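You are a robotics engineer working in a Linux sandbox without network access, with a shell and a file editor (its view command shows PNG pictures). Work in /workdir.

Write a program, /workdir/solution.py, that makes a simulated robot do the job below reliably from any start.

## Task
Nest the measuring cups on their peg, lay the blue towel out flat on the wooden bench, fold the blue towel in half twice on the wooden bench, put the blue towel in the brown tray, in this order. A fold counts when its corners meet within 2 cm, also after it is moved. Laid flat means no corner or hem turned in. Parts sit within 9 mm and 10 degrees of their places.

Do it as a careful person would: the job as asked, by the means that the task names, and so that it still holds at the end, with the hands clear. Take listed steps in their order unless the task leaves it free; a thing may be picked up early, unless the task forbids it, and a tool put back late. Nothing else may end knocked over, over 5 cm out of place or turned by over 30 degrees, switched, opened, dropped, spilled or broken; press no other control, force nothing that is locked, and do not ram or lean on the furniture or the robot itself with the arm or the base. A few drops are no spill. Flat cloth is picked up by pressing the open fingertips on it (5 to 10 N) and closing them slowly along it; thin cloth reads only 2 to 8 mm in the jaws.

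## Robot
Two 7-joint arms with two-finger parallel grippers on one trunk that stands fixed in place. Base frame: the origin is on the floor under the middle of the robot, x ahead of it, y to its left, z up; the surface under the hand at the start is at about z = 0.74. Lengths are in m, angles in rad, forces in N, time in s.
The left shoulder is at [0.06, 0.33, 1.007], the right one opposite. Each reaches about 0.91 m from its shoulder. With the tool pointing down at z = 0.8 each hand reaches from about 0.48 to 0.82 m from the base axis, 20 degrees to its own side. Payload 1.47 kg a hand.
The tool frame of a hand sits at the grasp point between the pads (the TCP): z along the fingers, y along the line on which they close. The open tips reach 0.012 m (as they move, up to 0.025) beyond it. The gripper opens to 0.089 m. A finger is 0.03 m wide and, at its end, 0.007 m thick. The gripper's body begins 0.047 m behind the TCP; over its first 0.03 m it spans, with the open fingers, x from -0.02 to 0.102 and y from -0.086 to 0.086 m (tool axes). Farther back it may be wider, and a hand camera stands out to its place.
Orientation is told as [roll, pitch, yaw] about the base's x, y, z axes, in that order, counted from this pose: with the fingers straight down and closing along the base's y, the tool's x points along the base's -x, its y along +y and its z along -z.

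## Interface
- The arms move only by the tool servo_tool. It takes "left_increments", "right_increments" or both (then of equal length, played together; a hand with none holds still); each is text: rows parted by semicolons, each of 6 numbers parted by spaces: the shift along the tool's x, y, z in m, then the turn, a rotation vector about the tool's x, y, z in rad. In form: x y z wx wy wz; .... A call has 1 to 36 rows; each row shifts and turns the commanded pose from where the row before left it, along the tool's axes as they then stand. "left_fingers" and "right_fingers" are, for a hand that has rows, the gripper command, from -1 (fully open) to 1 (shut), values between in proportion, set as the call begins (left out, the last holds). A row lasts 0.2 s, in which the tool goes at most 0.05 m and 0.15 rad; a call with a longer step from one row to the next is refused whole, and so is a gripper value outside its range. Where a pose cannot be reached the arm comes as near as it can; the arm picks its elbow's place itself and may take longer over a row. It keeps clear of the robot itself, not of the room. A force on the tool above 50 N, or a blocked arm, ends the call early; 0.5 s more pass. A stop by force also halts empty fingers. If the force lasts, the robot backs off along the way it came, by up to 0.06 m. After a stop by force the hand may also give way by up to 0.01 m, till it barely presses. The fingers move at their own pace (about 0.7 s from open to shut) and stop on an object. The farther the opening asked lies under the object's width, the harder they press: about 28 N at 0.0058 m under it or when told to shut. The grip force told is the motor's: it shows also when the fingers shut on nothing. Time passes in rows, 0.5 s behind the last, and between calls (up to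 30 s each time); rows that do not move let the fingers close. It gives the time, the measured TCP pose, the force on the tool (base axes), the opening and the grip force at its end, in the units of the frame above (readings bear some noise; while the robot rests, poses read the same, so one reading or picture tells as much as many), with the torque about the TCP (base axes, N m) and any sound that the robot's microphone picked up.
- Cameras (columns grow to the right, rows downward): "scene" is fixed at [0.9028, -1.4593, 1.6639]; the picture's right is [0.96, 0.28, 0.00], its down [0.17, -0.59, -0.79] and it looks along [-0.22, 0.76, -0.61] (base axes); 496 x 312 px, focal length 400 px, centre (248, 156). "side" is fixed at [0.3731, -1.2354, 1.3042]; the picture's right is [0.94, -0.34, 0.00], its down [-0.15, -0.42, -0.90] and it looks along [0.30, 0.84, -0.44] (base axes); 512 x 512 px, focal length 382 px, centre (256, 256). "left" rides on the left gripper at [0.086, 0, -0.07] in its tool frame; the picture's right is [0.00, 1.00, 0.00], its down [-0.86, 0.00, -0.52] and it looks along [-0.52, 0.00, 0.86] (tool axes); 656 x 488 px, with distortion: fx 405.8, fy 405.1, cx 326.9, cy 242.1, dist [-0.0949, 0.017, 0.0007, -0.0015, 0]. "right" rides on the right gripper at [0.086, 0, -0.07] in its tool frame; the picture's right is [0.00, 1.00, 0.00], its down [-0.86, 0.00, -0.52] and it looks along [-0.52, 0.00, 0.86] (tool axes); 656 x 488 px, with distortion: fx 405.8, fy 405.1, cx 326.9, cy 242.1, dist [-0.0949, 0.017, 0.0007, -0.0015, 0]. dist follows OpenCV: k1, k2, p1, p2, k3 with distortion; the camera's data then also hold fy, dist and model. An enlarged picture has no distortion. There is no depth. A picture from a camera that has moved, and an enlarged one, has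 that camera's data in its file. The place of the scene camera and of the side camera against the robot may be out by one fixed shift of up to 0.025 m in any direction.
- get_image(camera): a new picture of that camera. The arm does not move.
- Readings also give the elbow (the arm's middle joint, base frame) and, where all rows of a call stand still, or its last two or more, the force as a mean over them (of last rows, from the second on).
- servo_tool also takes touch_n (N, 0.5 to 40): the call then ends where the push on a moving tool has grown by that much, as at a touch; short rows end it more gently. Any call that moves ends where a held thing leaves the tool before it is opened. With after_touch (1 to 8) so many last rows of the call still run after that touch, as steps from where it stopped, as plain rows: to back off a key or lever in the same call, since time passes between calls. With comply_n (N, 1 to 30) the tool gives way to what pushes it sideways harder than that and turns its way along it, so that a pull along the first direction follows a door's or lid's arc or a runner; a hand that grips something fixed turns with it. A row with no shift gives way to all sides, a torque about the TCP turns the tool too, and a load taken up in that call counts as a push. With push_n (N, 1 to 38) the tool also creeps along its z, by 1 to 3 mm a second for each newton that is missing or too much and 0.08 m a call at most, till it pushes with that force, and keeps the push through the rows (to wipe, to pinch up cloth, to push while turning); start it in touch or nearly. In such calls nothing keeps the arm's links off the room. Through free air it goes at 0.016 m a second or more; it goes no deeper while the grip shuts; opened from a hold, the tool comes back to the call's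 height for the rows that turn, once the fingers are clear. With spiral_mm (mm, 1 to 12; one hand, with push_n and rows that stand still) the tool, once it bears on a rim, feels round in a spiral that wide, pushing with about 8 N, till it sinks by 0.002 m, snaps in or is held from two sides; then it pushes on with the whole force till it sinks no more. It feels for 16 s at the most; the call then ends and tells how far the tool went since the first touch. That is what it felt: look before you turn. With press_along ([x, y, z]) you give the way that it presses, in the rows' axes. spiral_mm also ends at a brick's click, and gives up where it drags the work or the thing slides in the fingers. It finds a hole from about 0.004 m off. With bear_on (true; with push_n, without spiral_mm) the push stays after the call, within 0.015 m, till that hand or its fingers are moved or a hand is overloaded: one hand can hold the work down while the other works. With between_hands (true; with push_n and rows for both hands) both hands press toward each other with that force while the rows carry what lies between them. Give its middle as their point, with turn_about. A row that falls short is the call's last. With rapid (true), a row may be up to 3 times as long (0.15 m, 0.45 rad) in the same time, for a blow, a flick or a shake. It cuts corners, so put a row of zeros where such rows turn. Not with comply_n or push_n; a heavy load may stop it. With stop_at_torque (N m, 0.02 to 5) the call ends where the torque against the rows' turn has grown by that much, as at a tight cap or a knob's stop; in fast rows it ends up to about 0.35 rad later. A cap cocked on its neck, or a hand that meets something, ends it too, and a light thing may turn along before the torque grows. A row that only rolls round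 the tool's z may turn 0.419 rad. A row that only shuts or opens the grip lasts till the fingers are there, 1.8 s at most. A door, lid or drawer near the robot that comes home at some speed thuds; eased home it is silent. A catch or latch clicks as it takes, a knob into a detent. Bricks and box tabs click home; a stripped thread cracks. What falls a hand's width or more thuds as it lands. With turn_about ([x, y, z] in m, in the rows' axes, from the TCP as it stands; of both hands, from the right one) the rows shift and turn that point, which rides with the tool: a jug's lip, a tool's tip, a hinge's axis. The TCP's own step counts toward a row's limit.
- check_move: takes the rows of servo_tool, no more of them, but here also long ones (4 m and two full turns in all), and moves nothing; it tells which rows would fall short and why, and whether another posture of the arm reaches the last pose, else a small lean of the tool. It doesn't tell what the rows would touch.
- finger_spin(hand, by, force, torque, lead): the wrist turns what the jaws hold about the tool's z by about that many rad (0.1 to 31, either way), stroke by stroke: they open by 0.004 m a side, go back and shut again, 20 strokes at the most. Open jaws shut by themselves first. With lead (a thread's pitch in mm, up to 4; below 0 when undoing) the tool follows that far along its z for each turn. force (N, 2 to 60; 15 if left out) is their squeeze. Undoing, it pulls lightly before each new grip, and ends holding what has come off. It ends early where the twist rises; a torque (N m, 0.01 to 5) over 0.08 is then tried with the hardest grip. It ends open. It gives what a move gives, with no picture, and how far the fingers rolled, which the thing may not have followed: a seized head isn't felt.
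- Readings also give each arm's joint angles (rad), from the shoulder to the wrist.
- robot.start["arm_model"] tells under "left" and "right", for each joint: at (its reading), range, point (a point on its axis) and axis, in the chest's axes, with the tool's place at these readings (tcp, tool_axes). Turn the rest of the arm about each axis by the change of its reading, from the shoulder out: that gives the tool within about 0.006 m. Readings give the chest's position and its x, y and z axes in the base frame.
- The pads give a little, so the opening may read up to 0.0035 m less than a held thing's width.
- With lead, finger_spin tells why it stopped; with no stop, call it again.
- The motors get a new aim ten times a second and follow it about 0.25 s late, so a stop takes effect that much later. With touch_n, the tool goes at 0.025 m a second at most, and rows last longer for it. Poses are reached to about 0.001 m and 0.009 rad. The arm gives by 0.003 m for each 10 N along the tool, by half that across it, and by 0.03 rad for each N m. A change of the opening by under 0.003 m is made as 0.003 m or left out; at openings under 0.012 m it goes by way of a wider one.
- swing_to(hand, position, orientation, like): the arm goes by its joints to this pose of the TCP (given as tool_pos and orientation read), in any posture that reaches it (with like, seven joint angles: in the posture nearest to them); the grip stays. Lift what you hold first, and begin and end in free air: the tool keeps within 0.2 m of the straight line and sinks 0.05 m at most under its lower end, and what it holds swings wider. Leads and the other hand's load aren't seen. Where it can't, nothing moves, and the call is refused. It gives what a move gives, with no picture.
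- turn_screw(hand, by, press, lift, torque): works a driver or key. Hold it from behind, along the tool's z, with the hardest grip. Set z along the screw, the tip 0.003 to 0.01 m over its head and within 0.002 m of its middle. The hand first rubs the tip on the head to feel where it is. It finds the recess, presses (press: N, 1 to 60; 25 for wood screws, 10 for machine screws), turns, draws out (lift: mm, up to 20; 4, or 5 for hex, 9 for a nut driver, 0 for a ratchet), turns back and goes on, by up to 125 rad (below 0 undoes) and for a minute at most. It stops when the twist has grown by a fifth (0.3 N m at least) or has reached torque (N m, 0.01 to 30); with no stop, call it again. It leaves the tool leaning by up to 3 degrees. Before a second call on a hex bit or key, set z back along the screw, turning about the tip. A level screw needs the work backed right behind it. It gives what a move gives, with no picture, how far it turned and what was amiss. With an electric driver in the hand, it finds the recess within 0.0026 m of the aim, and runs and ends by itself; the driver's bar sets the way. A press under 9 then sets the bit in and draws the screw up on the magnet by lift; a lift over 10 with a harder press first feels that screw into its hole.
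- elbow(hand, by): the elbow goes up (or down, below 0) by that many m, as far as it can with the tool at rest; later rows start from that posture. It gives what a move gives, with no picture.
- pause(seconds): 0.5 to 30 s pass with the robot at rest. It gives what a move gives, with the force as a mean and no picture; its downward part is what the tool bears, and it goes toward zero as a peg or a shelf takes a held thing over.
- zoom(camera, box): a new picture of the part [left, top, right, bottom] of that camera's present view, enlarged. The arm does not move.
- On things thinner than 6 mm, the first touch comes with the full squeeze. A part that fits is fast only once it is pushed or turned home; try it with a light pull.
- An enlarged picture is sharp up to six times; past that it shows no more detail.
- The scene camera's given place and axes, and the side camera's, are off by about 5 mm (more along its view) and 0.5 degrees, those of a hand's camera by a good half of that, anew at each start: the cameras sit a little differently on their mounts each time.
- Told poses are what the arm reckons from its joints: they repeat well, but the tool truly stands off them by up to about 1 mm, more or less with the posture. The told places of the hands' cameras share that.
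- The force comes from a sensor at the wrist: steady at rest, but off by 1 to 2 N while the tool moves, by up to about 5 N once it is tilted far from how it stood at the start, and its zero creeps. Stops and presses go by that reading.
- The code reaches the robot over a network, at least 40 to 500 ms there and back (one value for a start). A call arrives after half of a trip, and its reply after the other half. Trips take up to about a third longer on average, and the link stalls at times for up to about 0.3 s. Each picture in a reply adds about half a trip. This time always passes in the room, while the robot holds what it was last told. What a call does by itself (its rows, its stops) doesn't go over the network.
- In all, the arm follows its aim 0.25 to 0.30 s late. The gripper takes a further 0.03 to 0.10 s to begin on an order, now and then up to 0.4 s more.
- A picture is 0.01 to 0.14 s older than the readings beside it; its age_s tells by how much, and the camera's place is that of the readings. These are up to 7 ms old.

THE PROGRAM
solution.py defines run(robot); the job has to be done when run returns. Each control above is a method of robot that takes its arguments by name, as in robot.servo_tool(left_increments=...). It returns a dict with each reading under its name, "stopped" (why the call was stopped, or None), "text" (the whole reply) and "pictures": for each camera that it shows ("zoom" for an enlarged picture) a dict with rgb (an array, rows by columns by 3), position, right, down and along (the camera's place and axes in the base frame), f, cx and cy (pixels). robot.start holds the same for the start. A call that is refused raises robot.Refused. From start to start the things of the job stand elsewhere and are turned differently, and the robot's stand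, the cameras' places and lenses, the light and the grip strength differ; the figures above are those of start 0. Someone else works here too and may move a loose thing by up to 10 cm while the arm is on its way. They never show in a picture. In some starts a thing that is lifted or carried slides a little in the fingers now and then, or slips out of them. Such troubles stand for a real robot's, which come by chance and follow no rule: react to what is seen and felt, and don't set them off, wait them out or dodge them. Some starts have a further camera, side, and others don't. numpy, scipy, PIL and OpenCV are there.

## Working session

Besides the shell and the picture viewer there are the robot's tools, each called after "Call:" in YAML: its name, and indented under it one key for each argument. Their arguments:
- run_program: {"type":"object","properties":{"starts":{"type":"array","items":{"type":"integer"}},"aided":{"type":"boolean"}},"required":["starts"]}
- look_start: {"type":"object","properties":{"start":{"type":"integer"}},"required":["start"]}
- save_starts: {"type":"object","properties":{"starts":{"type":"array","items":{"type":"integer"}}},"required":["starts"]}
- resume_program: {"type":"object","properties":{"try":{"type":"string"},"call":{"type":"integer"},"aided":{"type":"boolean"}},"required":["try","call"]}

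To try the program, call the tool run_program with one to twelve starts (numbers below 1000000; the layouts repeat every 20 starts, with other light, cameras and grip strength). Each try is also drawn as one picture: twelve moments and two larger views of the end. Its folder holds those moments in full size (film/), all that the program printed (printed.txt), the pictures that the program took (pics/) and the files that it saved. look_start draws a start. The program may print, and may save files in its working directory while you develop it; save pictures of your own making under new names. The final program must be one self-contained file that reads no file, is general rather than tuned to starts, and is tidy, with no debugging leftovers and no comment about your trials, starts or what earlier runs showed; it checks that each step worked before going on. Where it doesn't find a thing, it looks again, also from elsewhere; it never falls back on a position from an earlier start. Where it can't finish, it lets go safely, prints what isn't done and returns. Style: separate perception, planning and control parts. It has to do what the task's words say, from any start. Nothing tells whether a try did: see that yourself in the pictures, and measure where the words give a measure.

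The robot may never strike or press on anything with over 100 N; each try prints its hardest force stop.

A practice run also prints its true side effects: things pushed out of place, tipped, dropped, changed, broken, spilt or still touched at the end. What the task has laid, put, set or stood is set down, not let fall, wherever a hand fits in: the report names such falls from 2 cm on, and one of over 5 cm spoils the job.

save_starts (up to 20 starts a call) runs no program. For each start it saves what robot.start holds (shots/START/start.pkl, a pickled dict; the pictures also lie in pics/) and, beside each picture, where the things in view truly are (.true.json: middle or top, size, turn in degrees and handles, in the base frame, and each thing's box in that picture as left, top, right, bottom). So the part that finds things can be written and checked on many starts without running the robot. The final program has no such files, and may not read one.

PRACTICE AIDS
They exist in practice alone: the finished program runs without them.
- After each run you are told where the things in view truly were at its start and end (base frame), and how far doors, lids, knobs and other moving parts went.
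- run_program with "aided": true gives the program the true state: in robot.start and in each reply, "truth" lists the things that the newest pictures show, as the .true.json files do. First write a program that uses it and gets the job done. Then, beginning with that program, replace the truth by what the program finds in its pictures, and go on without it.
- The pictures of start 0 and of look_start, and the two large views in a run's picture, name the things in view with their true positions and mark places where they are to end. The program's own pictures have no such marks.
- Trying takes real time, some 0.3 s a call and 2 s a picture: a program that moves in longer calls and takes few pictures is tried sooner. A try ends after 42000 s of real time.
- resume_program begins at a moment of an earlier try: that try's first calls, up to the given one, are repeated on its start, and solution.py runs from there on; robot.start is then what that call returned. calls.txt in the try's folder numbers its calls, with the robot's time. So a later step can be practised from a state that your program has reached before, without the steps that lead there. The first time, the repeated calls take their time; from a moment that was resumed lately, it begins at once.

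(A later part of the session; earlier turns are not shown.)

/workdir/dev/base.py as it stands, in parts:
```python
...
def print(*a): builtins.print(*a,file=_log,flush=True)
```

```bash
cd /workdir && cat src/70_toweljob.py
```

```text
# ----------------------------------------------------------------------------
# Control: handling cloth
# ----------------------------------------------------------------------------
TWO_LAYERS = 0.0034  # the jaws stand wider than this on a ridge of two layers


class ClothHands:
    """Looks at the towel, pinches it and carries it; held tells which hand has which pinch."""

    def __init__(self, arms, eyes, scene):
        self.arms, self.eyes, self.scene, self.models = arms, eyes, scene, arms.model
        self.held = {}

    def tips(self, hand):
        return self.arms.pose(hand).apply(SHUT_TIPS)

    def span(self):
        return float(np.linalg.norm(self.tips("left") - self.tips("right")))

    def view(self, target):
        """A view from over a point of the bench."""
        self.arms.lift(HANDS)
        self.arms.reach({"right": overhead(self.models["right"], target), "left": rest_pose("left")},
                        {hand: FULL_OPENING for hand in HANDS})
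        view = self.eyes.look("right")
        view.hide(self.scene.parts)
        return view

    def look(self, target):
        """A map of the towel about a point, from a second place too if a part is out of sight."""
        views = [self.view(target)]
        towel = TowelMap(views, self.scene)
        if towel.found and len(towel.hidden()) > 60:
            towel = TowelMap(views + [self.view((towel.hidden().mean(0) + towel.middle) / 2)], self.scene)
        record(self, towel)  # DBG
        return towel

    def inspect(self, quad, ends):
        """Close views from the side of a left and a right corner, each after the corner's number."""
        self.arms.reach({hand: sidelong(self.models[hand], quad.corners[k]) for hand, k in zip(HANDS, ends)})
        return [(k, self.eyes.look(hand)) for hand, k in zip(HANDS, ends)]

    def curls(self, quad):
        """For the near and then the far corners of the flat towel, how much of the tip is raised or turned in."""
        curls = [quad.shortfall(k, [view], ANY_CLOTH) for ends in ((1, 2), (0, 3)) for k, view in self.inspect(quad, ends)]
        tell_curls(self, quad, curls)  # DBG
        return curls

    def lane_is_covered(self):
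        """Whether the fixed camera shows the towel lying well up the lane."""
        view = self.eyes.overview(Rectangle(self.scene.in_lane(0.54), 0.0, (0.1, 0.2)))
        return cloth_share(view, Rectangle(self.scene.in_lane(0.24), 0.0, (0.08, 0.22))) > 0.5

    def has(self, hand):
        return hand in self.held and self.arms.opening(hand) > 0.0011

    def holds(self):
        return all(self.has(hand) for hand in self.held)

    def is_clean(self, hand, thinnest=0.0018, thickest=0.008):
        """Whether the jaws hold a plain ridge; a thinner or a bunched one may slip out."""
        return thinnest < self.arms.opening(hand) < thickest

    def hover(self, pinches):
        """Brings the open fingertips low over the cloth; False if the hands do not get there."""
        goals = {hand: rest_pose(hand) for hand in ("right", "left")}
        goals.update({pinch.hand: pinch.pose.moved(0.11 * UP) for pinch in pinches})
        return self.arms.reach(goals, {pinch.hand: pinch.opening for pinch in pinches})

    def set_on(self, pinches, push):
        """Presses the open fingertips on the cloth."""
        self.arms.follow({pinch.hand: [pinch.pose.moved(0.04 * UP)] for pinch in pinches}, speed=0.12,
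                         openings={pinch.hand: pinch.opening for pinch in pinches})
        self.arms.follow({pinch.hand: [pinch.pose.moved(0.007 * UP)] for pinch in pinches}, speed=0.06)
        self.bear({pinch.hand: pinch.opening for pinch in pinches}, push)
        self.held.update({pinch.hand: pinch for pinch in pinches})

    def bear(self, openings, push):
        """Lets hands that stand just over the cloth sink till each bears on it."""
        for _ in range(4):
            self.arms.grip(openings, rows=4, push_n=push)
            if min(self.arms.force(hand)[2] for hand in openings) > 0.65 * push:
                break

    def gather(self, pinches):
        """Presses the open fingertips on the cloth and shuts them slowly along it."""
        self.set_on(pinches, 8)
        for opening in (0.037, 0.028, 0.019, 0.012):
            self.arms.grip({pinch.hand: opening for pinch in pinches}, push_n=8)
        self.arms.grip({pinch.hand: 0.0 for pinch in pinches}, rows=3, push_n=3)

    def pinch(self, pinches):
        """Pinches the cloth with one hand or two; True if every hand has some."""
        if not self.hover(pinches):
            log('  not reached')  # DBG
            return False
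        self.gather(pinches)
        self.arms.shift({pinch.hand: 0.012 * UP for pinch in pinches}, speed=0.1)
        log('  PINCH', {pinch.hand: self.arms.opening(pinch.hand) for pinch in pinches}, [self.arms.state[pinch.hand + '_gripper_force'] for pinch in pinches])  # DBG
        return self.holds()

    def lower(self, height, shift=(0.0, 0.0), **options):
        """Brings the hands that hold down to this height over the bench."""
        return self.arms.shift({hand: at_height(shift, min(BENCH_Z + height - self.tips(hand)[2], 0.0)) for hand in self.held}, **options)

    def let_go(self, opening=0.035):
        """Opens the hands that hold and lifts them; what they hold up is set down first."""
        if self.held:
            if max(self.tips(hand)[2] for hand in self.held) > BENCH_Z + 0.06:
                self.lower(0.11)
                self.lower(0.02, touch_n=4)
            self.arms.grip({hand: opening for hand in self.held})
            self.arms.lift(self.held)
        self.held = {}

    def set_down(self):
        """Lets go over the bench, so that nothing can slide into the gap."""
        short = max([self.scene.edge - self.tips(hand)[0] for hand in self.held], default=0.0)
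        if short > 0:
            self.arms.shift({hand: np.array([short + 0.08, 0.0, 0.01]) for hand in self.held}, speed=0.1)
        self.let_go()

    def run_through(self, stations, **options):
        """Carries the cloth through these poses, on past a stop where it slips from a hand; True if they get there."""
        def distance(station):
            return max(self.arms.pose(hand).distance_to(pose) for hand, pose in station.items())

        for _ in range(3):
            self.arms.follow({hand: [station[hand] for station in stations] for hand in stations[0]}, **options)
            if "left the tool" not in (self.arms.state["stopped"] or ""):
                break
            stations = stations[stations.index(min(stations, key=distance)) + 1:] or stations[-1:]
        return distance(stations[-1]) < 0.04

    def stretch(self, longest):
        """Draws the towel taut between the hands; gives the span."""
        apart = unit(self.tips("left") - self.tips("right"))
        self.arms.shift({hand: SIDE[hand] * apart * (longest - self.span()) / 2 for hand in HANDS}, speed=0.025, touch_n=3)
        log('  SPAN', round(self.span(), 3), 'of', round(longest, 3), self.arms.force('left'), self.arms.force('right'))  # DBG
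        self.arms.robot.towel()  # DBG
        return self.span()


# ----------------------------------------------------------------------------
# Control: laying the towel flat
# ----------------------------------------------------------------------------
class Spreading:
    """Lifts the towel by two spots of an edge and lays it down the lane; each go shows more, the last a whole hem."""

    def __init__(self, hands, folded):
        self.hands, self.arms, self.scene, self.models = hands, hands.arms, hands.scene, hands.models
        self.missed = []  # the spots at which pinches have got nothing since the towel was last laid
        self.rut = {}  # the last kind of go, and how often in a row it has been taken
        self.hems = []  # the hems that are still to be smoothed: True for the far one
        self.retries = 0  # how often it has been taken up again though it lay spread
        self.shares = [1.0, 1.0] if folded else []  # how much of it has shown before each go

    def is_done(self, towel):
        """Whether the towel lies flat and free; the measures are eased a little after several retries."""
        slack = max(0.002 * (self.retries - 3), 0.0)
        return (not self.hems and towel.is_spread and towel.quad.is_flat(min(slack, 0.01)) and self.scene.tray.gap(towel.outline).min() > 0
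                and max(self.hands.curls(towel.quad)) < 0.015 + slack)

    def step(self, towel):
        """One go at the towel."""
        if self.hems and (towel.quad.has_far_hem() if self.hems[0] else towel.quad.is_flat(0.01)):
            return self.smooth(towel.quad, self.hems.pop(0))
        self.hems, self.shares = [], self.shares + [towel.share]
        wish = ("far", "edge")[self.retries % 2] if towel.is_spread else "near"
        t = time.time()  # DBG
        plan = len(self.missed) < 6 and plan_spread(self.models, self.scene, towel, self.missed, self.rut, wish)
        tell_plan(self, towel, plan, time.time() - t)  # DBG
        pair, lift = plan or (plan_single(self.models, self.scene, towel, self.missed), None)
        if pair and self.take(pair):
            kind = kind_of(pinch.hold for pinch in pair)
            self.rut, self.retries = {kind: self.rut.get(kind, 0) + 1}, self.retries + towel.is_spread
            thickness = [self.arms.opening(pinch.hand) for pinch in pair]
            if not lift or self.is_stuck() and np.ptp(thickness) > 0.001:
                self.trail(pair[np.argmin(thickness)])
            else:
                self.spread(pair, lift, towel.share > 0.62)
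        self.hands.set_down()

    def is_stuck(self):
        """Whether it has stayed doubled up through two goes; then the thicker of two pinches would keep it so."""
        return len(self.shares) > 2 and self.shares[-1] < min(1.15 * self.shares[-3], 0.56)

    def take(self, pinches):
        """Pinches the cloth and notes where that fails."""
        taken = self.hands.pinch(pinches)
        self.missed = [] if taken else self.missed + [pinch.hold.spot for pinch in pinches if not self.hands.has(pinch.hand)]
        return taken

    def trail(self, pinch):
        """Hangs the towel from one hand and draws it out in the lane."""
        hand, other = pinch.hand, OTHER[pinch.hand]
        log('ACTION trail', hand)  # DBG
        if self.hands.held.pop(other, None):
            self.arms.grip({other: PINCH})
            self.arms.lift([other], 1.0)
            self.arms.travel({other: rest_pose(other)})
        way = [{hand: holding_pose(self.models[hand], *point, (0.0, -SIDE[hand]))} for point in plan_trail(self.scene)]
        self.arms.shift({hand: 0.2 * UP})
        self.arms.travel(way[0])
        self.arms.pause(1.0)
        self.hands.run_through(way[1:], speed=0.2)
        self.shares = []

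    def spread(self, pair, lift, was_open):
        """Hangs the towel from two pinches and lays it down.

        A hem is let go beyond the bench's edge, which later wipes it flat, if enough cloth lies on the bench to bear it.
        """
        hands, inset = self.hands, FLAP + PINCH / 2
        if not hands.run_through(lift):
            self.missed = [pinch.hold.spot for pinch in pair]
            log('  LIFT SHORT')  # DBG
            return
        span = hands.stretch(TOWEL_WIDTH - 2 * INSET * is_hem(pair)) - 0.002 if hands.holds() else hands.span()
        span = min(span, self.scene.lane_width - 0.07)
        bed = plan_bed(self.scene, pair, span)
        body, depth = trails_away(pair) * bed.axes[0], bed.size[0]
        if is_hem(pair) and hands.holds():
            way = plan_laying(self.models, pair, span, bed, bed.middle + 0.21 * body, self.scene.over_gap, -0.5 * body)
            if hands.run_through(way, speed=0.2) and (was_open and hands.holds() or hands.lane_is_covered()):
                tell_cover(hands, was_open)  # DBG
                self.hems = [True, False]
                hands.let_go()
        elif hands.run_through(plan_laying(self.models, pair, span, bed, bed.middle + (depth / 2 + 0.03) * body,
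                                           bed.middle - (depth / 2 - inset) * body), speed=0.2):
            hands.lower(0.004, (FLAP + 0.006) * body, speed=0.06)
            self.arms.grip({hand: 0.0 for hand in HANDS}, rows=2, push_n=6)
            self.arms.shift({hand: at_height(-(FLAP + 0.012) * body, 0.0) for hand in HANDS}, speed=0.06, push_n=6)

    def smooth(self, quad, far):
        """Strokes both corners of a hem flat and draws them into place under the fingertips."""
        arms, shut = self.arms, {hand: 0.0 for hand in HANDS}
        moves = plan_smoothing(self.models, self.scene, quad, far)
        log('ACTION smooth', 'far' if far else 'near', [np.round(m[2][:2] * 1000) for m in moves.values()])  # DBG
        if arms.reach({hand: pose.moved(0.09 * UP - 0.035 * out) for hand, (pose, out, _) in moves.items()}, shut):
            arms.follow({hand: [pose.moved(0.03 * UP - 0.035 * out), pose.moved(0.007 * UP - 0.035 * out), pose.moved(0.007 * UP)]
                         for hand, (pose, out, _) in moves.items()}, speed=0.1)
            self.hands.bear(shut, 5)
            arms.shift({hand: shift for hand, (_, _, shift) in moves.items()}, speed=0.05, push_n=5)
        self.arms.lift(HANDS)


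# ----------------------------------------------------------------------------
# Control: folding the towel and putting it away
# ----------------------------------------------------------------------------
class Folding:
    """Folds the towel by lifting it along its middle and laying it down doubled; then draws it into the tray."""

    def __init__(self, hands):
        self.hands, self.arms, self.scene, self.models = hands, hands.arms, hands.scene, hands.models
        self.stacked = 2  # the corner at which the second fold has brought the towel's four corners together

    @staticmethod
    def pair(ends, insets, sides, openings):
        """Pinches at both ends of a line, the left hand's first."""
        line = unit(ends[1] - ends[0])
        return [Pinch(hand, ClothHold(end + SIDE[hand] * inset * line, SIDE[hand] * line, normal(line)), side, opening)
                for hand, end, inset, side, opening in zip(HANDS, ends, insets, sides, openings)]

    def first(self, quad):
        """Folds the flat towel; like the next steps, it gives the place where the towel should then lie."""
        log('ACTION fold1')  # DBG
        pair = self.pair(quad.middles[[0, 2]], (INSET, INSET), (1, 1), (PINCH, PINCH))
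        if self.hands.pinch(pair) and all(self.hands.is_clean(hand) for hand in HANDS):
            self.lay(pair, TOWEL_LENGTH / 2, self.scene.over_gap, 0.055)
        self.hands.set_down()
        return self.scene.in_lane(0.055 + TOWEL_LENGTH / 4)

    def second(self, quad):
        """Lifts the first fold at its middle, which raises both layers into a ridge that the other hand clasps.

        The side toward which the upper layer juts out comes on top, where it has the longer way round the fold.
        """
        hands, arms = self.hands, self.arms
        log('ACTION fold2')  # DBG
        left, right = (quad.underlap(k, view) for k, view in hands.inspect(quad, (1, 2)))
        top = 1 if left <= right else -1
        top = tell_top(hands, quad, left, right, top)  # DBG
        pair = self.pair(quad.middles[[3, 1]][::top] + [0.0, 0.0015 * top], (0.013, 0.03)[::top], (-top, top), (PINCH, 0.085)[::top])
        (closed, loose), self.stacked = pair[::top], 2 if top > 0 else 1
        if hands.hover(pair):
            arms.follow({pinch.hand: [pinch.pose.moved(0.05 * UP)] for pinch in pair}, speed=0.12)
            measure(hands, loose, 'before')  # DBG
            if any(self.gather(closed) for _ in range(3)):
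                arms.shift({closed.hand: at_height(0.018 * closed.hold.along, 0.08)}, speed=0.1)
                pass  # DBG
                if any(self.clasp(loose, height) for height in (0.007, 0.012, 0.017)) and hands.holds():
                    shot(hands, 'both', [loose.hand])  # DBG
                    self.lay(pair, TOWEL_WIDTH / 2, self.scene.in_lane(-0.055), 0.14)
        hands.set_down()
        return self.scene.in_lane(0.14 + TOWEL_WIDTH / 4)

    def gather(self, pinch):
        """Pinches both layers, after spreading what the last pinch has gathered."""
        if pinch.hand in self.hands.held:
            self.arms.grip({pinch.hand: pinch.opening}, push_n=3)
        self.hands.gather([pinch])
        log('  CLOSED', self.arms.opening(pinch.hand))  # DBG
        return self.hands.is_clean(pinch.hand, TWO_LAYERS)

    def clasp(self, pinch, height):
        """Shuts the fingers on a standing ridge, with their tips so high over the bench."""
        self.arms.move(pinch.hand, tips_pose(pinch.hold.spot, height, pinch.side * pinch.hold.along), pinch.opening, speed=0.1)
        self.hands.held[pinch.hand] = pinch
        for opening, rows in ((0.05, 1), (0.02, 1), (0.0, 2)):
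            self.arms.grip({pinch.hand: opening}, rows=rows)
        log('  CLASP', self.arms.opening(pinch.hand))  # DBG
        return self.hands.is_clean(pinch.hand, TWO_LAYERS, 0.0058)

    def lay(self, pair, length, start, tail):
        """Lifts the pinched towel and lays it doubled, so long, from a start on, its ends so far from the bench's edge."""
        hands, way = self.hands, self.scene.bed.axes[0]
        drop = length - PINCH / 2
        lift, carry, draw = plan_doubling(self.models, self.scene, pair, hands.span() - 0.003, drop, start, tail + drop)
        if hands.run_through(lift, speed=0.12) and hands.holds() and hands.run_through(carry):
            self.arms.pause(1.0)
            swing(hands)  # DBG
            peek(hands, 'hang')  # DBG
            if hands.holds() and hands.run_through(draw, speed=0.1):
                peek(hands, 'laid')  # DBG
                self.arms.grip({hand: 0.04 for hand in HANDS})
                self.arms.shift({hand: at_height(0.035 * way, 0.01) for hand in HANDS}, speed=0.08)
                hands.let_go(0.04)

    def put_away(self, quad):
        """Scoops up the middle of the last fold and draws the towel after it into the tray."""
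        hands, arms, tray = self.hands, self.arms, self.scene.tray
        edge = unit(quad.corners[0] - quad.corners[3])
        way = -normal(edge)
        pinch = Pinch("right", ClothHold(quad.middles[3] - 0.0075 * way, edge, -way), 1, 0.045, -0.22 * way)
        log('ACTION carry', pinch.hold.spot, way)  # DBG
        if hands.hover([pinch]):
            hands.set_on([pinch], 5)
            for opening, rows in ((0.03, 1), (0.016, 1), (0.0, 3)):
                shift = at_height(-np.cos(pinch.lean) * way * (arms.opening("right") - opening) / 2, 0.0)
                arms.follow({"right": [arms.aim["right"].moved(shift)] * rows}, openings={"right": opening}, push_n=5)
            arms.shift({"right": 0.02 * UP}, speed=0.1)
            log('  SCOOP', arms.opening('right'))  # DBG
            shot(hands, 'scooped', ['right'])  # DBG
            if hands.is_clean("right", TWO_LAYERS):
                hands.run_through([{"right": pinch.carried(self.models["right"], xy, height, angle + np.pi / 2, -0.3 * direction(angle))}
                                   for xy, height, angle in plan_drag(hands.tips("right")[:2], way, tray)], speed=0.08)
                peek(hands, 'dragged')  # DBG
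                arms.grip({"right": 0.03})
                arms.shift({"right": at_height(-0.012 * tray.axes[1], 0.015)}, speed=0.08)
        hands.let_go(0.03)
        return tray.middle


class TowelJob:
    """Takes the towel through its steps and looks at each result; where one has gone wrong it begins anew."""

    ATTEMPTS, GOES = 6, 40
    TRAY_SEARCH = [(0.45, -0.45), (0.65, -0.35), (0.35, -0.25), (0.5, -0.65)]

    def __init__(self, hands):
        self.hands, self.arms, self.scene = hands, hands.arms, hands.scene
        self.folding = Folding(hands)
        self.done = 0  # how many of the four steps stand
        self.shoved = 0.0  # how far the tray has been pushed to the left

    def run(self):
        for attempt in range(self.ATTEMPTS):
            self.clear_lane()
            log('ATTEMPT', attempt, 'lane %.3f width %.3f' % (self.scene.lane, self.scene.lane_width), self.scene.bed.middle, self.scene.bed.angle)  # DBG
            self.attempt(0.001 * attempt)
            if self.done in (0, 4):
                break
        if self.shoved:
            self.shove(-self.shoved)

    def attempt(self, slack):
        """Goes through the steps as far as they work; one that leaves the towel's shape as it was is tried again."""
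        steps = [self.folding.first, self.folding.second, self.put_away]
        towel, failures = self.lay_flat(), 0
        self.done = int(towel is not None)
        top_hem = towel and towel.near_hem()
        while towel and self.done < 4 and failures < 3:
            FOLDED[0] = self.done  # DBG
            towel = self.find(steps[self.done - 1](towel.quad))
            if towel: check(self, towel, top_hem, self.stage(towel, top_hem, slack))  # DBG
            stage = self.stage(towel, top_hem, slack) if towel else 0
            stage = forced(self, stage, slack)  # DBG
            if stage == self.done + 1:
                self.done += 1
            elif stage == self.done:
                failures += 1
            else:
                break

    def stage(self, towel, top_hem, slack):
        """How many steps the towel's shape shows to be done, with so much slack in the measures.

        The hems differ in colour, so the top layer's shows whether its corners meet those under it.
        """
        def meet(corners, within):
            return max(quad.shortfall(k, towel.views, top_hem) for k in corners) < within + slack

        quad, stacked = towel.quad, self.folding.stacked
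        if quad.is_quarter(slack + 0.004, turned=True) and meet([stacked - 1], 0.018) and towel.tray_around() > 0.8:
            return 4
        if quad.is_quarter(slack) and meet([stacked], 0.017):
            return 3
        if quad.is_half(slack) and meet([1, 2], 0.015):
            return 2
        return int(quad.is_flat(slack))

    def lay_flat(self):
        """The map of the towel once it lies flat, or None."""
        spreading = Spreading(self.hands, folded=self.done > 0)
        FOLDED[0] = 0  # DBG
        for _ in range(self.GOES):
            towel = self.find(self.scene.bed.middle)
            if towel and towel.is_spread: corner_errors(self.arms.robot, towel.quad)  # DBG
            if not towel or spreading.is_done(towel):
                return towel
            spreading.step(towel)
        return None

    def put_away(self, quad):
        return self.folding.put_away(quad) if self.find_tray() else quad.corners.mean(0)

    def find(self, target):
        """A map of the towel, which is sought about this point first; None if it is nowhere on the bench."""
        for place in [target, self.scene.bed.middle, self.scene.tray.middle, (0.7, self.scene.lane), (0.35, self.scene.lane)]:
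            towel = self.hands.look(np.asarray(place))
            if towel.found:
                return towel
        return None

    def find_tray(self):
        tray = self.hands.eyes.seek("right", find_tray, [self.scene.tray.middle] + self.TRAY_SEARCH)
        if tray:
            log('TRAY', tray.middle, round(tray.angle, 3), tray_truth(self.arms.robot))  # DBG
            self.scene.note_tray(tray)
        return tray is not None

    def clear_lane(self):
        """Pushes the tray aside for the while if the lane is too narrow."""
        for _ in range(2):
            if self.scene.lane_width < LANE - 0.012:
                before = self.scene.tray.middle[1]
                self.shove(self.scene.lane_width - LANE - 0.015)
                self.find_tray()
                self.shoved += self.scene.tray.middle[1] - before

    def shove(self, by):
        start, end = plan_shove(self.arms.model["right"], self.scene.tray, by)
        log('ACTION shove', by)  # DBG
        if self.arms.reach({"right": start.moved(0.1 * UP)}, {"right": FULL_OPENING}):
            self.arms.move("right", start.moved(0.035 * UP))
            if self.arms.move("right", start, touch_n=5):
                self.arms.move("right", end, touch_n=15)
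                self.arms.move("right", self.arms.aim["right"].toward(start, 0.1))
        self.arms.lift(["right"])
```

```bash
cd /workdir && grep -h "^  held" runs/04[0-6]_*/log.txt | grep -o "share [0-9.]*" | awk '{b=int($2*10)/10; c[b]++} END {for (k in c) print k, c[k]}' | sort -n; grep "^  held" runs/04[0-6]_*/log.txt | grep -E "share 0\.[0-5]" | cut -c1-220 | head -40; sed -n 20,95p src/44_plan_towel.py
```

```text
0 1
0.3 2
0.4 6
0.5 3
0.6 9
0.7 23
0.8 123
0.9 284
1 143
runs/041_start62/log.txt:  held orange change [-1.598 -1.335 -0.406 -2.121 -6.883  5.938] share 0.03 at [531.71  234.9   867.655] tilt 0.7 yaw -67.1 | err [-17.   44.   72.4] yaw -0.1 truetilt 21
runs/046_start97/log.txt:  held orange change [  1.904   1.142   4.674   0.819 123.167  -0.766] share 0.36 at [573.628 215.22  862.738] tilt 15.6 yaw 30.7 | err [-3.3  4.2 -3.4] yaw 1.7 truetilt 0
runs/046_start97/log.txt:  held orange change [  2.713   0.15    3.624  25.286 134.86    3.87 ] share 0.48 at [414.063 352.431 880.408] tilt 8.2 yaw -177.9 | err [-0.4 -2.4 -3.4] yaw 3.1 truetilt 21
runs/046_start97/log.txt:  held orange change [ 0.472  0.321  2.102 10.342 80.763 22.844] share 0.43 at [383.644 230.516 845.45 ] tilt 4.5 yaw -178.5 | err [ 0.2 -4.3 -2.7] yaw 3.5 truetilt 24
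runs/046_start97/log.txt:  held orange change [-1.604  0.107  1.369  2.908 39.468  8.032] share 0.42 at [382.05  231.615 887.292] tilt 2.6 yaw -177.8 | err [-1.7 -5.8 -2.3] yaw 4.2 truetilt 24
runs/046_start97/log.txt:  held orange change [-1.026  0.15  -0.022 -9.026 47.808 10.085] share 0.51 at [413.02  351.512 889.083] tilt 2.9 yaw -178.0 | err [-0.9 -6.  -1.2] yaw 4.0 truetilt 24
runs/046_start97/log.txt:  held orange change [ -0.307   0.298  -0.451 -10.719  47.108   1.912] share 0.52 at [ 546.721  449.147 1101.291] tilt 30.3 yaw -166.5 | err [ 1.3 -6.  -1.1] yaw -7.5 truetilt 29
runs/046_start97/log.txt:  held orange change [-2.059  0.161  0.794 -8.127 31.004 10.225] share 0.50 at [412.918 351.428 889.649] tilt 2.1 yaw -178.1 | err [-1.7 -6.9 -2.3] yaw 4.9 truetilt 27
runs/046_start97/log.txt:  held orange change [-1.63   0.162  0.814 -2.243 37.878 -3.42 ] share 0.43 at [ 545.337  450.783 1098.483] tilt 30.6 yaw -165.7 | err [ 2.2 -7.4 -3.1] yaw -8.7 truetilt 32
runs/046_start97/log.txt:  held orange change [-1.501 -0.601  0.915 18.29  44.235  9.267] share 0.45 at [411.63  350.766 888.203] tilt 3.1 yaw -178.2 | err [-1.3 -8.  -3.1] yaw 6.8 truetilt 31
runs/046_start97/log.txt:  held orange change [-1.595 -0.312  1.012  8.113 39.956  2.602] share 0.33 at [381.004 232.269 848.536] tilt 2.8 yaw -177.2 | err [-0.8 -7.5 -2.9] yaw 6.8 truetilt 30
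runs/046_start97/log.txt:  held orange change [ -3.471   0.076  -1.211  -0.685 -18.567  -2.324] share 0.40 at [379.717 232.592 893.182] tilt 1.3 yaw -176.4 | err [-1.9 -8.7 -2.4] yaw 6.6 truetilt 32
        self.parts = [part for cup in cups for part in cup.parts()]
        self.beside = np.concatenate([board.border()] + [(part[::3, None] + circle(0.015, 0.0, count=4)).reshape(-1, 3)[:, :2]
                                                         for part in self.parts])
        self.note_tray(tray)

    def note_tray(self, tray):
        """Keeps the tray's place, and lays out the lane and in it the bed on which the towel is to lie."""
        self.tray, self.obstacles = tray, np.r_[tray.border(), self.beside]
        right, left = tray.corners()[:, 1].max(), self.beside[:, 1].min()
        self.lane, self.lane_width = (left + right) / 2, left - right
        self.bed = self.place(Rectangle((self.edge + 0.04 + TOWEL_LENGTH / 2, self.lane + 0.04), 0.0,
                                        (TOWEL_LENGTH + 0.04, TOWEL_WIDTH)), np.linspace(-0.1, 0.1, 9))
        self.over_gap = self.in_lane(max(STAND_FRONT + 0.018 - self.edge, -0.05))

    def in_lane(self, distance):
        """The point of the bed's middle line that lies so far from the bench's edge."""
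        return self.bed.at([(self.edge - self.bed.middle[0]) / self.bed.axes[0, 0] + distance, 0.0])

    def may_be_cloth(self, xy):
        return (xy[..., 0] > self.edge) & (self.board.gap(xy) > 0.004)

    def floor(self, xy):
        """The height over the bench of what bears the cloth at this point."""
        return TRAY_FLOOR * (self.tray.gap(xy) < 0) + BOARD_THICK * (self.board.gap(xy) < 0)

    def room(self, points):
        """The least gap between these points and the tray's rim, the board and the cups."""
        rim = np.maximum(np.abs(self.tray.gap(points) + 0.003) - 0.006, points[:, 2] - BENCH_Z - TRAY_HEIGHT)
        board = np.maximum(self.board.gap(points), points[:, 2] - BENCH_Z - BOARD_THICK)
        return min(gaps.min() for gaps in [rim, board] + [cup_gap(cup, points) - 0.01 for cup in self.cups])

    def place(self, wish, angles):
        """The rectangle to the left or right of the wished one, at one of these headings, that has room around it."""
        def cost(place):
            room = place.gap(self.obstacles).min()
            return (8 * max(0.035 - room, 0) + 20 * max(0.012 - room, 0)
                    + 0.2 * (abs(place.middle[1] - wish.middle[1]) + abs(place.angle - wish.angle)))

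        return min((Rectangle(wish.middle + [0.0, shift], angle, wish.size)
                    for shift, angle in product(np.arange(-0.15, 0.15, 0.005), angles)), key=cost)


def overhead(model, target, distance=0.58):
    """A viewpoint over a point of the bench from which the picture runs along the lane."""
    across = np.array([0.0, -model.side])
    for lean in np.arange(0.0, 0.9, 0.1):
        axes = tool_axes(heading(-across), 0.37 * across + lean * direction(model.azimuth(target)))
        pose = viewpoint(axes, at_height(target, BENCH_Z), distance * (1 - 0.15 * lean))
        if model.strain(pose) < 0.95:
            break
    return pose


def sidelong(model, corner):
    """A viewpoint beside a corner of the flat towel, from which a tip that stands up leaves a gap."""
    inward, outward = np.array([0.0, -model.side]), direction(model.azimuth(corner))
    poses = [viewpoint(tool_axes(heading(inward), 0.2 * inward + lean * outward), at_height(corner, BENCH_Z), 0.32)
             for lean in (0.0, 0.1, -0.1, 0.2, -0.2)]
    return min(poses, key=lambda pose: max(model.strain(pose), 0.95))


def tips_pose(xy, height, camera, lean=(0.0, 0.0), opening=0.0):
    """The pose with the middle of the fingertips so high over a point of the bench and the camera to that side."""
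    axes = tool_axes(heading(-np.asarray(camera)), lean)
    return Pose(at_height(xy, BENCH_Z + height) - tip_reach(opening) * axes[:, 2], axes)


def holding_pose(model, xy, height, camera, lean=np.zeros(2)):
    """The like pose of shut fingertips, which leans in or out from the wished lean as reach demands."""
    outward = direction(model.azimuth(xy))
    near = np.linalg.norm(xy - 0.25 * lean - model.shoulder[:2]) < 0.32 and height < 0.26
    for more in np.linspace(0.0, -0.6, 13) if near else np.linspace(0.0, 1.0, 21):
        pose = tips_pose(xy, height, camera, lean + more * outward)
        if model.strain(pose, wrist=False) < 0.96:
            break
    return pose
```

```bash
cd /workdir && cat dev/towel_dbg.py; cat dev/fake.py; cat dev/dups.py
```

```text
import glob, json
def truth_of(job, corner):
    t = job.arms.robot.thing('towel')
    if not t: return ''
    K = np.array(t['own_corners'])
    if isinstance(corner, np.ndarray):
        d = np.linalg.norm(K[:, :2] - corner, axis=1); return '(%.2f %.2f) #%d@%.0f' % (*corner, d.argmin(), d.min() * 1000)
    k = np.linalg.norm(K[:, :2] - corner.place, axis=1).argmin()
    return '%s gap%.0f true#%d err %s z%.3f' % (corner.hem, corner.gap * 1000, k, np.round((corner.place - K[k, :2]) * 1000), K[k, 2])
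NLOOK = [0]
def record(job, towel):
    r = job.arms.robot; t = r.thing('towel'); NLOOK[0] += 1
    if not FOLDED[0]: capped(r)
    log('LOOK', NLOOK[0], 'call', r.n, 't=%.0f' % r.t, 'held []', 'area %.3f' % (towel.share if towel.found else 0), 'open', t and t.get('lies_open'),
        [('%.2f' % c.score, truth_of(job, c)) for c in towel.corners] if towel.found and not FOLDED[0] else '', t and t['own_corners'])
    if towel.found and (towel.share > 0.85 or FOLDED[0]):
        q = Quad(towel); log('  QUAD sides', q.sides, 'gaps', np.round(q.gaps * 1000), 'len', np.round(np.array(q.lengths) * 1000).astype(int), 'wid', np.round(np.array(q.widths) * 1000).astype(int))
    y = job.scene.lane if not towel.found or abs(towel.middle[1] - job.scene.lane) < 0.15 else towel.middle[1]
    im = draw_map(towel, (0.2, y - 0.3), (0.84, y + 0.3), extra=t['own_corners'] if t else (), corners=not FOLDED[0])
    cv2.imwrite('map_%02d.png' % NLOOK[0], im); MAP0[0] = np.array([0.2, y - 0.3])
FOLDED = [0]
def tell_plan(job, towel, plan, took):
    if not plan: return log('ACTION none took %.1f' % took)
    pair = plan[0]
    kind = 'hem' if all(p.hold.depth for p in pair) else 'part' if any(p.hold.depth > 0.4 for p in pair) else 'edge' if any(p.hold.depth for p in pair) else 'blind'
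    log('ACTION', kind, '%.2f' % pair[0].cost, 'best %.2f' % hold_pairs(towel)[0][0], [truth_of(job.hands, p.hold.spot) for p in pair], 'faces', [int(p.face()) for p in pair], 'lean', [round(p.lean, 2) for p in pair], 'took %.1f' % took)
    f = 'map_%02d.png' % NLOOK[0]; im = cv2.imread(f)
    if im is not None:
        for p in pair:
            a, b = ((np.array([p.hold.spot + k * PINCH / 2 * p.hold.inward for k in (1, -1)]) - MAP0[0]) / 0.002)[:, ::-1].round().astype(int)
            cv2.line(im, tuple(a), tuple(b), (0, 0, 255) if p.hand == 'left' else (0, 140, 255), 3)
        cv2.imwrite(f, im)
MAP0 = [0]
SHOTS = []
def shot(hands, tag, which=HANDS):
    for h in which:
        p = hands.arms.robot.get_image(camera=h)['pictures'][h]
        im = p['rgb'][190:420, 97:557, ::-1].copy(); cv2.putText(im, h[0] + ' ' + tag, (3, 14), 0, 0.45, (0, 255, 255), 1)
        SHOTS.append(im); cv2.imwrite('shot_%02d.png' % len(SHOTS), im)
    t = hands.arms.robot.thing('towel'); log('  SHOT', len(SHOTS), tag, t and t['own_corners'], t and t['top_z'])
def corner_errors(r, q):
    t = r.thing('towel')
    if t:
        K = np.array(t['own_corners']); k = np.linalg.norm(K[:, None, :2] - q.corners, axis=2).argmin(1); inward = np.sign(q.corners.mean(0) - q.corners[k])
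        LASTNEAR[0] = [int(x) for x in np.flatnonzero(K[:, 0] < q.corners[:, 0].mean())]
        log('  CORNERS', np.round(np.c_[(K[:, :2] - q.corners[k]) * inward, K[:, 2] - 0.741] * 1000).astype(int).tolist(), 'near', [int(x) for x in np.flatnonzero(K[:, 0] < q.corners[:, 0].mean())], 'flat', q.is_flat())
def setup(robot, cups=True):
    r = Spy(robot); arms = Arms(r); eyes = Eyes(arms)
    views = survey(arms, eyes)
    job = CupJob(arms, eyes, views['left'])
    tray = find_tray(views['right'])
    edge = find_bench_edge(views['left'] + views['right'])
    if cups:
        arms.travel({'right': rest_pose('right')}); log('CUPS', job.run())
    scene = Scene(edge, tray, job.board, [c for c in job.cups.values() if c and (cups or job.board.gap(c.pose.place) < 0)])
    log('SCENE edge %.3f lane %.3f' % (edge, scene.lane), scene.bed.middle, scene.bed.angle)
    return r, arms, eyes, ClothHands(arms, eyes, scene)

def fold_errors(r, tag):
    t = r.thing('towel'); K = np.array(t['own_corners']) if t else None
    if t: log('ERR', tag, 'pairs', np.round((K[0] - K[1]) * 1000), np.round((K[3] - K[2]) * 1000), 'max4 %.0f' % (1000 * max(np.linalg.norm(a - b) for a in K for b in K)), 'flat4 %.0f' % (1000 * max(np.linalg.norm((a - b)[:2]) for a in K for b in K)), 'top', t['top_z'], np.round((K - K.mean(0) * [1, 1, 0] - [0, 0, 0.741]) * 1000).astype(int).tolist())
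def load_pic(f):
    d = json.load(open(f[:-4] + '.json')); d['rgb'] = cv2.imread(f)[:, :, ::-1].copy(); return d
def resume_setup(robot, run):
    """Rebuilds what the survey of an earlier try found."""
    first = pickle.load(open('/workdir/shots/%d/start.pkl' % start_no(), 'rb'))
    r = Spy(robot); now = dict(robot.start); r.start = first
    arms = Arms(r); eyes = Eyes(arms); views = {}
    for hand in HANDS:
        pics = [load_pic(f) for f in sorted(glob.glob('/workdir/runs/%s_start%d/pics/*_%s.png' % (run, start_no(), hand)))[1:5]]
        tools = [told_pose(p) * eyes.tool_in_camera[hand] for p in pics]
        views[hand] = eyes.calibrate(hand, [(p, t, [t.apply(part) for part in finger_parts(FULL_OPENING)]) for p, t in zip(pics, tools)])[1:]
    job = CupJob(arms, eyes, views['left'])
    scene = Scene(find_bench_edge(views['left'] + views['right']), find_tray(views['right']), job.board, [job.cups['teal']])
    arms.state = now; arms.aim = {hand: arms.pose(hand) for hand in HANDS}
    return r, arms, eyes, ClothHands(arms, eyes, scene)
def run_no():
    import re
    m = re.search(r'(\d+)_', os.path.basename(os.getcwd())); return int(m.group(1)) if m else 0

def frame_errors(K):
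    """Corners relative to their mean, along the hands' line (y) and across it."""
    return np.round((K - K.mean(0) * [1, 1, 0] - [0, 0, 0.741]) * 1000).astype(int).tolist()
def peek(hands, tag):
    r = hands.arms.robot
    if type(r._r).__name__ == 'Fake': return
    p = np.mean([hands.tips(h) for h in hands.held], 0) - [0.03 * (tag in ('laid',)), 0, 0.09 * (tag in ('hang',))]
    d = r.start['pictures']['scene']; v = p - d['position']; z = v @ d['along']
    u, w = d['cx'] + d['f'] * (v @ d['right']) / z, d['cy'] + d['f'] * (v @ d['down']) / z
    box = [int(max(u - 62, 0)), int(max(w - 44, 0))]; box += [box[0] + 124, box[1] + 88]
    try:
        im = r.zoom(camera='scene', box=box)['pictures']['zoom']['rgb'][:, :, ::-1]
        im = cv2.resize(im, (460, 326), interpolation=cv2.INTER_AREA); cv2.putText(im, tag, (3, 30), 0, 0.45, (0, 255, 255), 1)
        PEEKS.append(tag); cv2.imwrite('peek_%02d.png' % len(PEEKS), im)
    except Exception as e: log('peek failed', e)
    t = r.thing('towel')
    if t: log('  PEEK', len(PEEKS), tag, np.array(t['own_corners']).mean(0), frame_errors(np.array(t['own_corners'])))
PEEKS = []

def SKIP_CUPS(job): return type(job.arms.robot._r).__name__ == 'Fake'
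def tray_truth(r):
    t = r.thing('brown tray'); return t and (t['centre'], round(np.radians(t['yaw'] + 90), 3))
def tell_curls(hands, quad, curls):
    r = hands.arms.robot; t = r.thing('towel'); out = ''
    if t:
        K = np.array(t['own_corners'])
        for k, c in zip((1, 2, 0, 3), curls):
            i = np.linalg.norm(K[:, :2] - quad.corners[k], axis=1).argmin(); inward = np.sign(quad.corners.mean(0) - quad.corners[k])
            out += ' | q%d #%d side %.0f top %.0f true %s' % (k, i, c * 1000, quad.gaps[k] * 1000, np.round(np.r_[(K[i, :2] - quad.corners[k]) * inward, K[i, 2] - 0.741] * 1000).astype(int).tolist())
    log('  CURLS', np.round(np.array(curls) * 1000).astype(int).tolist(), 'call', r.n, out)
def tell_cover(hands, was_open):
    view = hands.eyes.overview(Rectangle(hands.scene.in_lane(0.54), 0.0, (0.1, 0.2)))
    log('  COVER %.2f' % cloth_share(view, Rectangle(hands.scene.in_lane(0.24), 0.0, (0.08, 0.22))), was_open, 'call', hands.arms.robot.n)
FORCE = {}
def forced(job, stage, slack):
    if slack == 0 and FORCE.get(start_no()) == stage:
        log('ACTION FORCED redo'); return 0
    return stage
def check(job, towel, top_hem, stage):
    fold_errors(job.arms.robot, ('fold1', 'fold2', 'tray')[job.done - 1])
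    log('RESULT', job.done, '->', stage, 't=%.0f' % job.arms.robot.t, top_hem[0], 'short', [round(1000 * towel.quad.shortfall(k, towel.views, top_hem)) for k in ([1, 2], [job.folding.stacked], [job.folding.stacked - 1])[job.done - 1]], 'tray %.2f' % towel.tray_around())
    if job.done >= 2 and stage >= 3 and CLOSEUP:
        c = towel.quad.corners[2 if job.done == 2 else 1]
        job.arms.reach({'right': overhead(job.arms.model['right'], 0.8 * c + 0.2 * towel.middle, 0.22)}); job.hands.eyes.look('right'); log('CLOSEUP call', job.arms.robot.n)
CLOSEUP = False
def measure(hands, loose, tag):
    t = hands.arms.robot.thing('towel')
    if not t: return
    K = np.array(t['own_corners']); h = loose.hold
    left = normal(h.along); d = np.c_[(K[:, :2] - h.spot) @ left, (K[:, :2] - h.spot) @ h.along, K[:, 2] - 0.741] * 1000
    log('  M', tag, 'y', d[:, 0].round().astype(int).tolist(), 'x', d[:, 1].round().astype(int).tolist(), 'z', d[:, 2].round().astype(int).tolist(), 'op', hands.arms.opening('left'), hands.arms.opening('right'))
def cycles(*a): pass

def swing(hands):
    r = hands.arms.robot
    if type(r._r).__name__ == 'Fake': return
    X = []
    for _ in range(4):
        r.get_image(camera='scene'); t = r.thing('towel')
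        if t and t.get('own_corners'): X.append(np.array(t['own_corners'])[:, 0])
    if X: log('  SWING', np.round((np.mean(X, 1) - hands.tips('right')[0]) * 1000), 'front', np.round((np.max(X) - hands.scene.edge) * 1000), 'back', np.round((np.min(X) - STAND_FRONT) * 1000))
def tell_top(hands, quad, left, right, top):
    t = hands.arms.robot.thing('towel'); true = skew = None
    if t:
        K = np.array(t['own_corners']); up = LASTNEAR[0]; low = [k for k in range(4) if k not in up]
        skew = round(1000 * (K[up, 1].mean() - K[low, 1].mean()), 1); nr = min(up, key=lambda k: K[k, 1]); true = 1 if nr % 2 else -1
    log('  TOP left %.2f right %.2f' % (1000 * left, 1000 * right), 'cue', top, 'type', true, 'skew', skew, 'call', hands.arms.robot.n)
    return true if TRUE_TOP and true else FAKE_TOP if type(hands.arms.robot._r).__name__ == 'Fake' else top
TRUE_TOP = False; LASTNEAR = [None]; FAKE_TOP = -1
def capped(r):
    if r.t > CAP[0]: log('CAPPED'); CAP[0] = 1e9; raise RuntimeError('time cap')
CAP = [1500]
"""A kinematic stand-in for the robot with painted pictures, to catch plain coding errors before a try."""
import pickle, sys, os, inspect
os.makedirs('/workdir/tmp/fake_start1', exist_ok=True); os.chdir('/workdir/tmp/fake_start1'); open('log.txt','w').close()
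exec(open('/workdir/solution.py').read())
WOOD, BLU, WHI, BRO, GRE = (190, 150, 95), (50, 85, 150), (185, 180, 165), (120, 85, 65), (110, 120, 120)
class Fake:
    class Refused(Exception): pass
    def __init__(s):
        s.start = pickle.load(open('/workdir/shots/1/start.pkl','rb')); s.st = dict(s.start); s.st.pop('pictures')
        s.M = {h: Kinematics(s.start, h) for h in HANDS}
        s.cam = {h: s.pose(h).inverse() * told_pose(s.start['pictures'][h]) for h in HANDS}
        s.stage = 0; s.tray = Rectangle((0.45, -0.42), 0.05, TRAY_SIZE); s.board = Rectangle((0.5, 0.36), 0.0, BOARD_SIZE)
    def pose(s,h): return Pose(s.st[h+'_tool_pos'], Rotation.from_euler('xyz', s.st[h+'_orientation']).as_matrix() @ FINGERS_DOWN)
    def put(s,h,p):
        s.st[h+'_tool_pos']=list(p.place); s.st[h+'_orientation']=list(Rotation.from_matrix(p.axes@FINGERS_DOWN).as_euler('xyz'))
        j=s.M[h].posture(p)
        if j is None: print('OUT OF REACH',h,p.place,p.axes[:,2])
        else: s.st[h+'_joint angles']=list(j)
    def servo_tool(s, **kw):
        names=[f.function for f in inspect.stack()]
        for n,k in (('spread',1),('smooth',2),('first',3),('second',4),('put_away',5)):
            if n in names and 'seek' not in names: s.stage=k
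        for h in HANDS:
            if h+'_increments' in kw:
                p=s.pose(h); rows=[np.array(r.split(),float) for r in kw[h+'_increments'].split(';')]
                for r in rows:
                    assert np.linalg.norm(r[:3])<=0.05 and np.linalg.norm(r[3:])<=0.15; p=p*Pose(r[:3],turn(r[3:]))
                s.put(h,p)
                if h+'_fingers' in kw: s.st[h+'_opening']=max(0.0035,(1-kw[h+'_fingers'])/2*FULL_OPENING)
        s.st['time']+=0.5+0.2*len(rows); return dict(s.st,stopped=None,text='')
    def pause(s,seconds): return dict(s.st,stopped=None,text='')
    def swing_to(s,hand,position,orientation,like): s.put(hand,Pose(position,Rotation.from_euler('xyz',orientation).as_matrix()@FINGERS_DOWN)); return s.pause(0)
    def get_image(s,camera):
        p=dict(s.start['pictures'][camera])
        if camera in HANDS:
            q=s.pose(camera)*s.cam[camera]; p.update(position=q.place,right=q.axes[:,0],down=q.axes[:,1],along=q.axes[:,2])
        c=Camera(p,told_pose(p)); px=np.dstack(np.meshgrid(*map(np.arange,c.size))); xy=c.on_plane(px,0.742)[...,:2]
        im=np.zeros(xy.shape[:2]+(3,),np.uint8)+30; im[xy[...,0]>0.216]=WOOD
        im[s.tray.gap(c.on_plane(px,0.775))<0]=BRO; im[s.board.gap(xy)<0]=GRE
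        t=[Rectangle((0.5,-0.03),0.2,(0.42,0.33)),Rectangle((0.36,-0.03),0,(0.45,0.336)),Rectangle((0.48,-0.03),0,(0.45,0.336)),Rectangle((0.39,-0.03),0,(0.23,0.338)),Rectangle((0.44,-0.03),np.pi/2*FAKE_TOP,(0.229,0.173)),Rectangle(s.tray.middle,0.05+np.pi*(FAKE_TOP<0),(0.232,0.177))][s.stage]
        u=t.local(xy)[...,0]+t.size[0]/2; on=(t.gap(xy)<0)&(xy[...,0]>0.216)
        im[on]=WHI; im[on&((u+0.002)%0.065<0.021)]=BLU
        p['rgb']=cv2.GaussianBlur(im,(0,0),0.8); return {'pictures':{camera:p}}
CupJob.run=lambda self: self.nested.update({n:Pose() for n in INNER_CUPS}) or True
SKIP_CUPS=lambda job: False
FAKE_TOP=int(sys.argv[1]) if sys.argv[1:] else 1
run(Fake())
import ast, glob, collections
names = collections.defaultdict(list)
for f in sorted(glob.glob('/workdir/src/*.py')):
    for n in ast.parse(open(f).read()).body:
        if isinstance(n, (ast.FunctionDef, ast.ClassDef)): names[n.name].append(f)
        elif isinstance(n, ast.Assign):
            for t in n.targets:
                for x in ast.walk(t):
                    if isinstance(x, ast.Name): names[x.id].append(f)
for k, v in names.items():
    if len(v) > 1: print('DUPLICATE', k, v)
```

```bash
cd /workdir && cat > mkfinal.sh <<'EOF'
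#!/bin/bash
# builds the tidy program from src alone
cd /workdir; cat src/*.py | grep -v '# DBG$' > solution.py; python3 -m py_compile solution.py && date
python3 dev/dups.py
python3 dev/unused.py
EOF
chmod +x mkfinal.sh
cat > dev/unused.py <<'EOF'
import ast, builtins, re, collections, symtable
src = open('/workdir/solution.py').read(); tree = ast.parse(src)
loads = collections.Counter(); attrs = collections.Counter(); stores = collections.Counter()
for n in ast.walk(tree):
    if isinstance(n, ast.Name) and isinstance(n.ctx, ast.Load): loads[n.id] += 1
    if isinstance(n, ast.Attribute): (attrs if isinstance(n.ctx, ast.Load) else stores)[n.attr] += 1
top = symtable.symtable(src, 's', 'exec')
defined = {s.get_name() for s in top.get_symbols() if s.is_assigned() or s.is_imported() or s.is_namespace()}
def walk(t):
    for s in t.get_symbols():
        if s.is_global() and s.is_referenced() and s.get_name() not in defined and not hasattr(builtins, s.get_name()): print('UNDEFINED', s.get_name(), 'in', t.get_name())
        if t.get_type() == 'function' and s.is_local() and not s.is_referenced() and s.get_name() not in ('_', 'self', '.0'):
            def free(c): return any(s.get_name() in [x.get_name() for x in k.get_symbols() if x.is_free()] or free(k) for k in c.get_children())
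            if not free(t): print('unused local', s.get_name(), 'in', t.get_name())
    for c in t.get_children(): walk(c)
walk(top)
for name in sorted(defined):
    if not loads[name] and name != 'run': print('unused global', name)
for n in ast.walk(tree):
    if isinstance(n, ast.ClassDef):
        for f in n.body:
            if isinstance(f, ast.FunctionDef) and not f.name.startswith('__') and not attrs[f.name]: print('unused method', n.name, f.name)
for a in stores:
    if not attrs[a]: print('unused attribute', a)
print(len(src.splitlines()), 'lines; over 130 wide:', sum(len(l) > 130 for l in src.splitlines()), 'over 120:', sum(len(l) > 120 for l in src.splitlines()))
EOF
./mkfinal.sh; grep -n "DBG\|log(" solution.py; awk 'length>130 {print FILENAME":"FNR": "length}' solution.py; which pyflakes black flake8 pycodestyle
```

```text
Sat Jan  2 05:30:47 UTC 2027
unused local ys in box
unused local zs in box
unused local moved in misses
unused local name in borne_out
unused local pose in borne_out
unused local nested in borne_out
unused local count in cup_spots
unused local spot in cup_guesses
unused local handle in cup_guesses
unused local rest in cup_guesses
unused local shares in filled
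unused local inward in plan_lift
unused local points in plan_set_down
unused local view in plan_aim
unused local inward in sidelong
unused local outward in sidelong
unused local deeper in hold_pairs
unused local first in hold_pairs
unused local rank in hold_pairs
unused local models in station
unused local xy in station
unused local height in station
unused local span in station
unused local across in station
unused local lean in station
unused local pair in plan_laying
unused local span in plan_laying
unused local end in plan_laying
unused local lean in plan_laying
unused local across in plan_laying
unused local scene in plan_trail
unused local pivot in plan_drag
unused local touch in plan_shove
unused local side in plan_shove
unused local first in genexpr
unused local height in lift
unused local rows in grip
unused local name in others
unused local aside in search
unused local middle in stand_up
unused local quad in inspect
unused local quad in curls
unused local opening in gather
unused local height in lower
unused local shift in lower
unused local opening in let_go
unused local longest in stretch
unused local apart in stretch
unused local line in pair
unused local way in lay
unused local around in survey
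unused local lean in survey
2549 lines; over 130 wide: 7 over 120: 45
137:# Each colour is a line in the plane of log(red / green) and log(blue / green), counted from the bench's wood.
234:        logs = np.log(self.rgb + 4)
solution.py:1611: 131
solution.py:1621: 142
solution.py:1992: 153
solution.py:2160: 138
solution.py:2215: 139
solution.py:2329: 133
solution.py:2380: 137which: no pyflakes in (/usr/local/sbin:/usr/local/bin:/usr/sbin:/usr/bin:/sbin:/bin)
which: no black in (/usr/local/sbin:/usr/local/bin:/usr/sbin:/usr/bin:/sbin:/bin)
which: no flake8 in (/usr/local/sbin:/usr/local/bin:/usr/sbin:/usr/bin:/sbin:/bin)
which: no pycodestyle in (/usr/local/sbin:/usr/local/bin:/usr/sbin:/usr/bin:/sbin:/bin)
```

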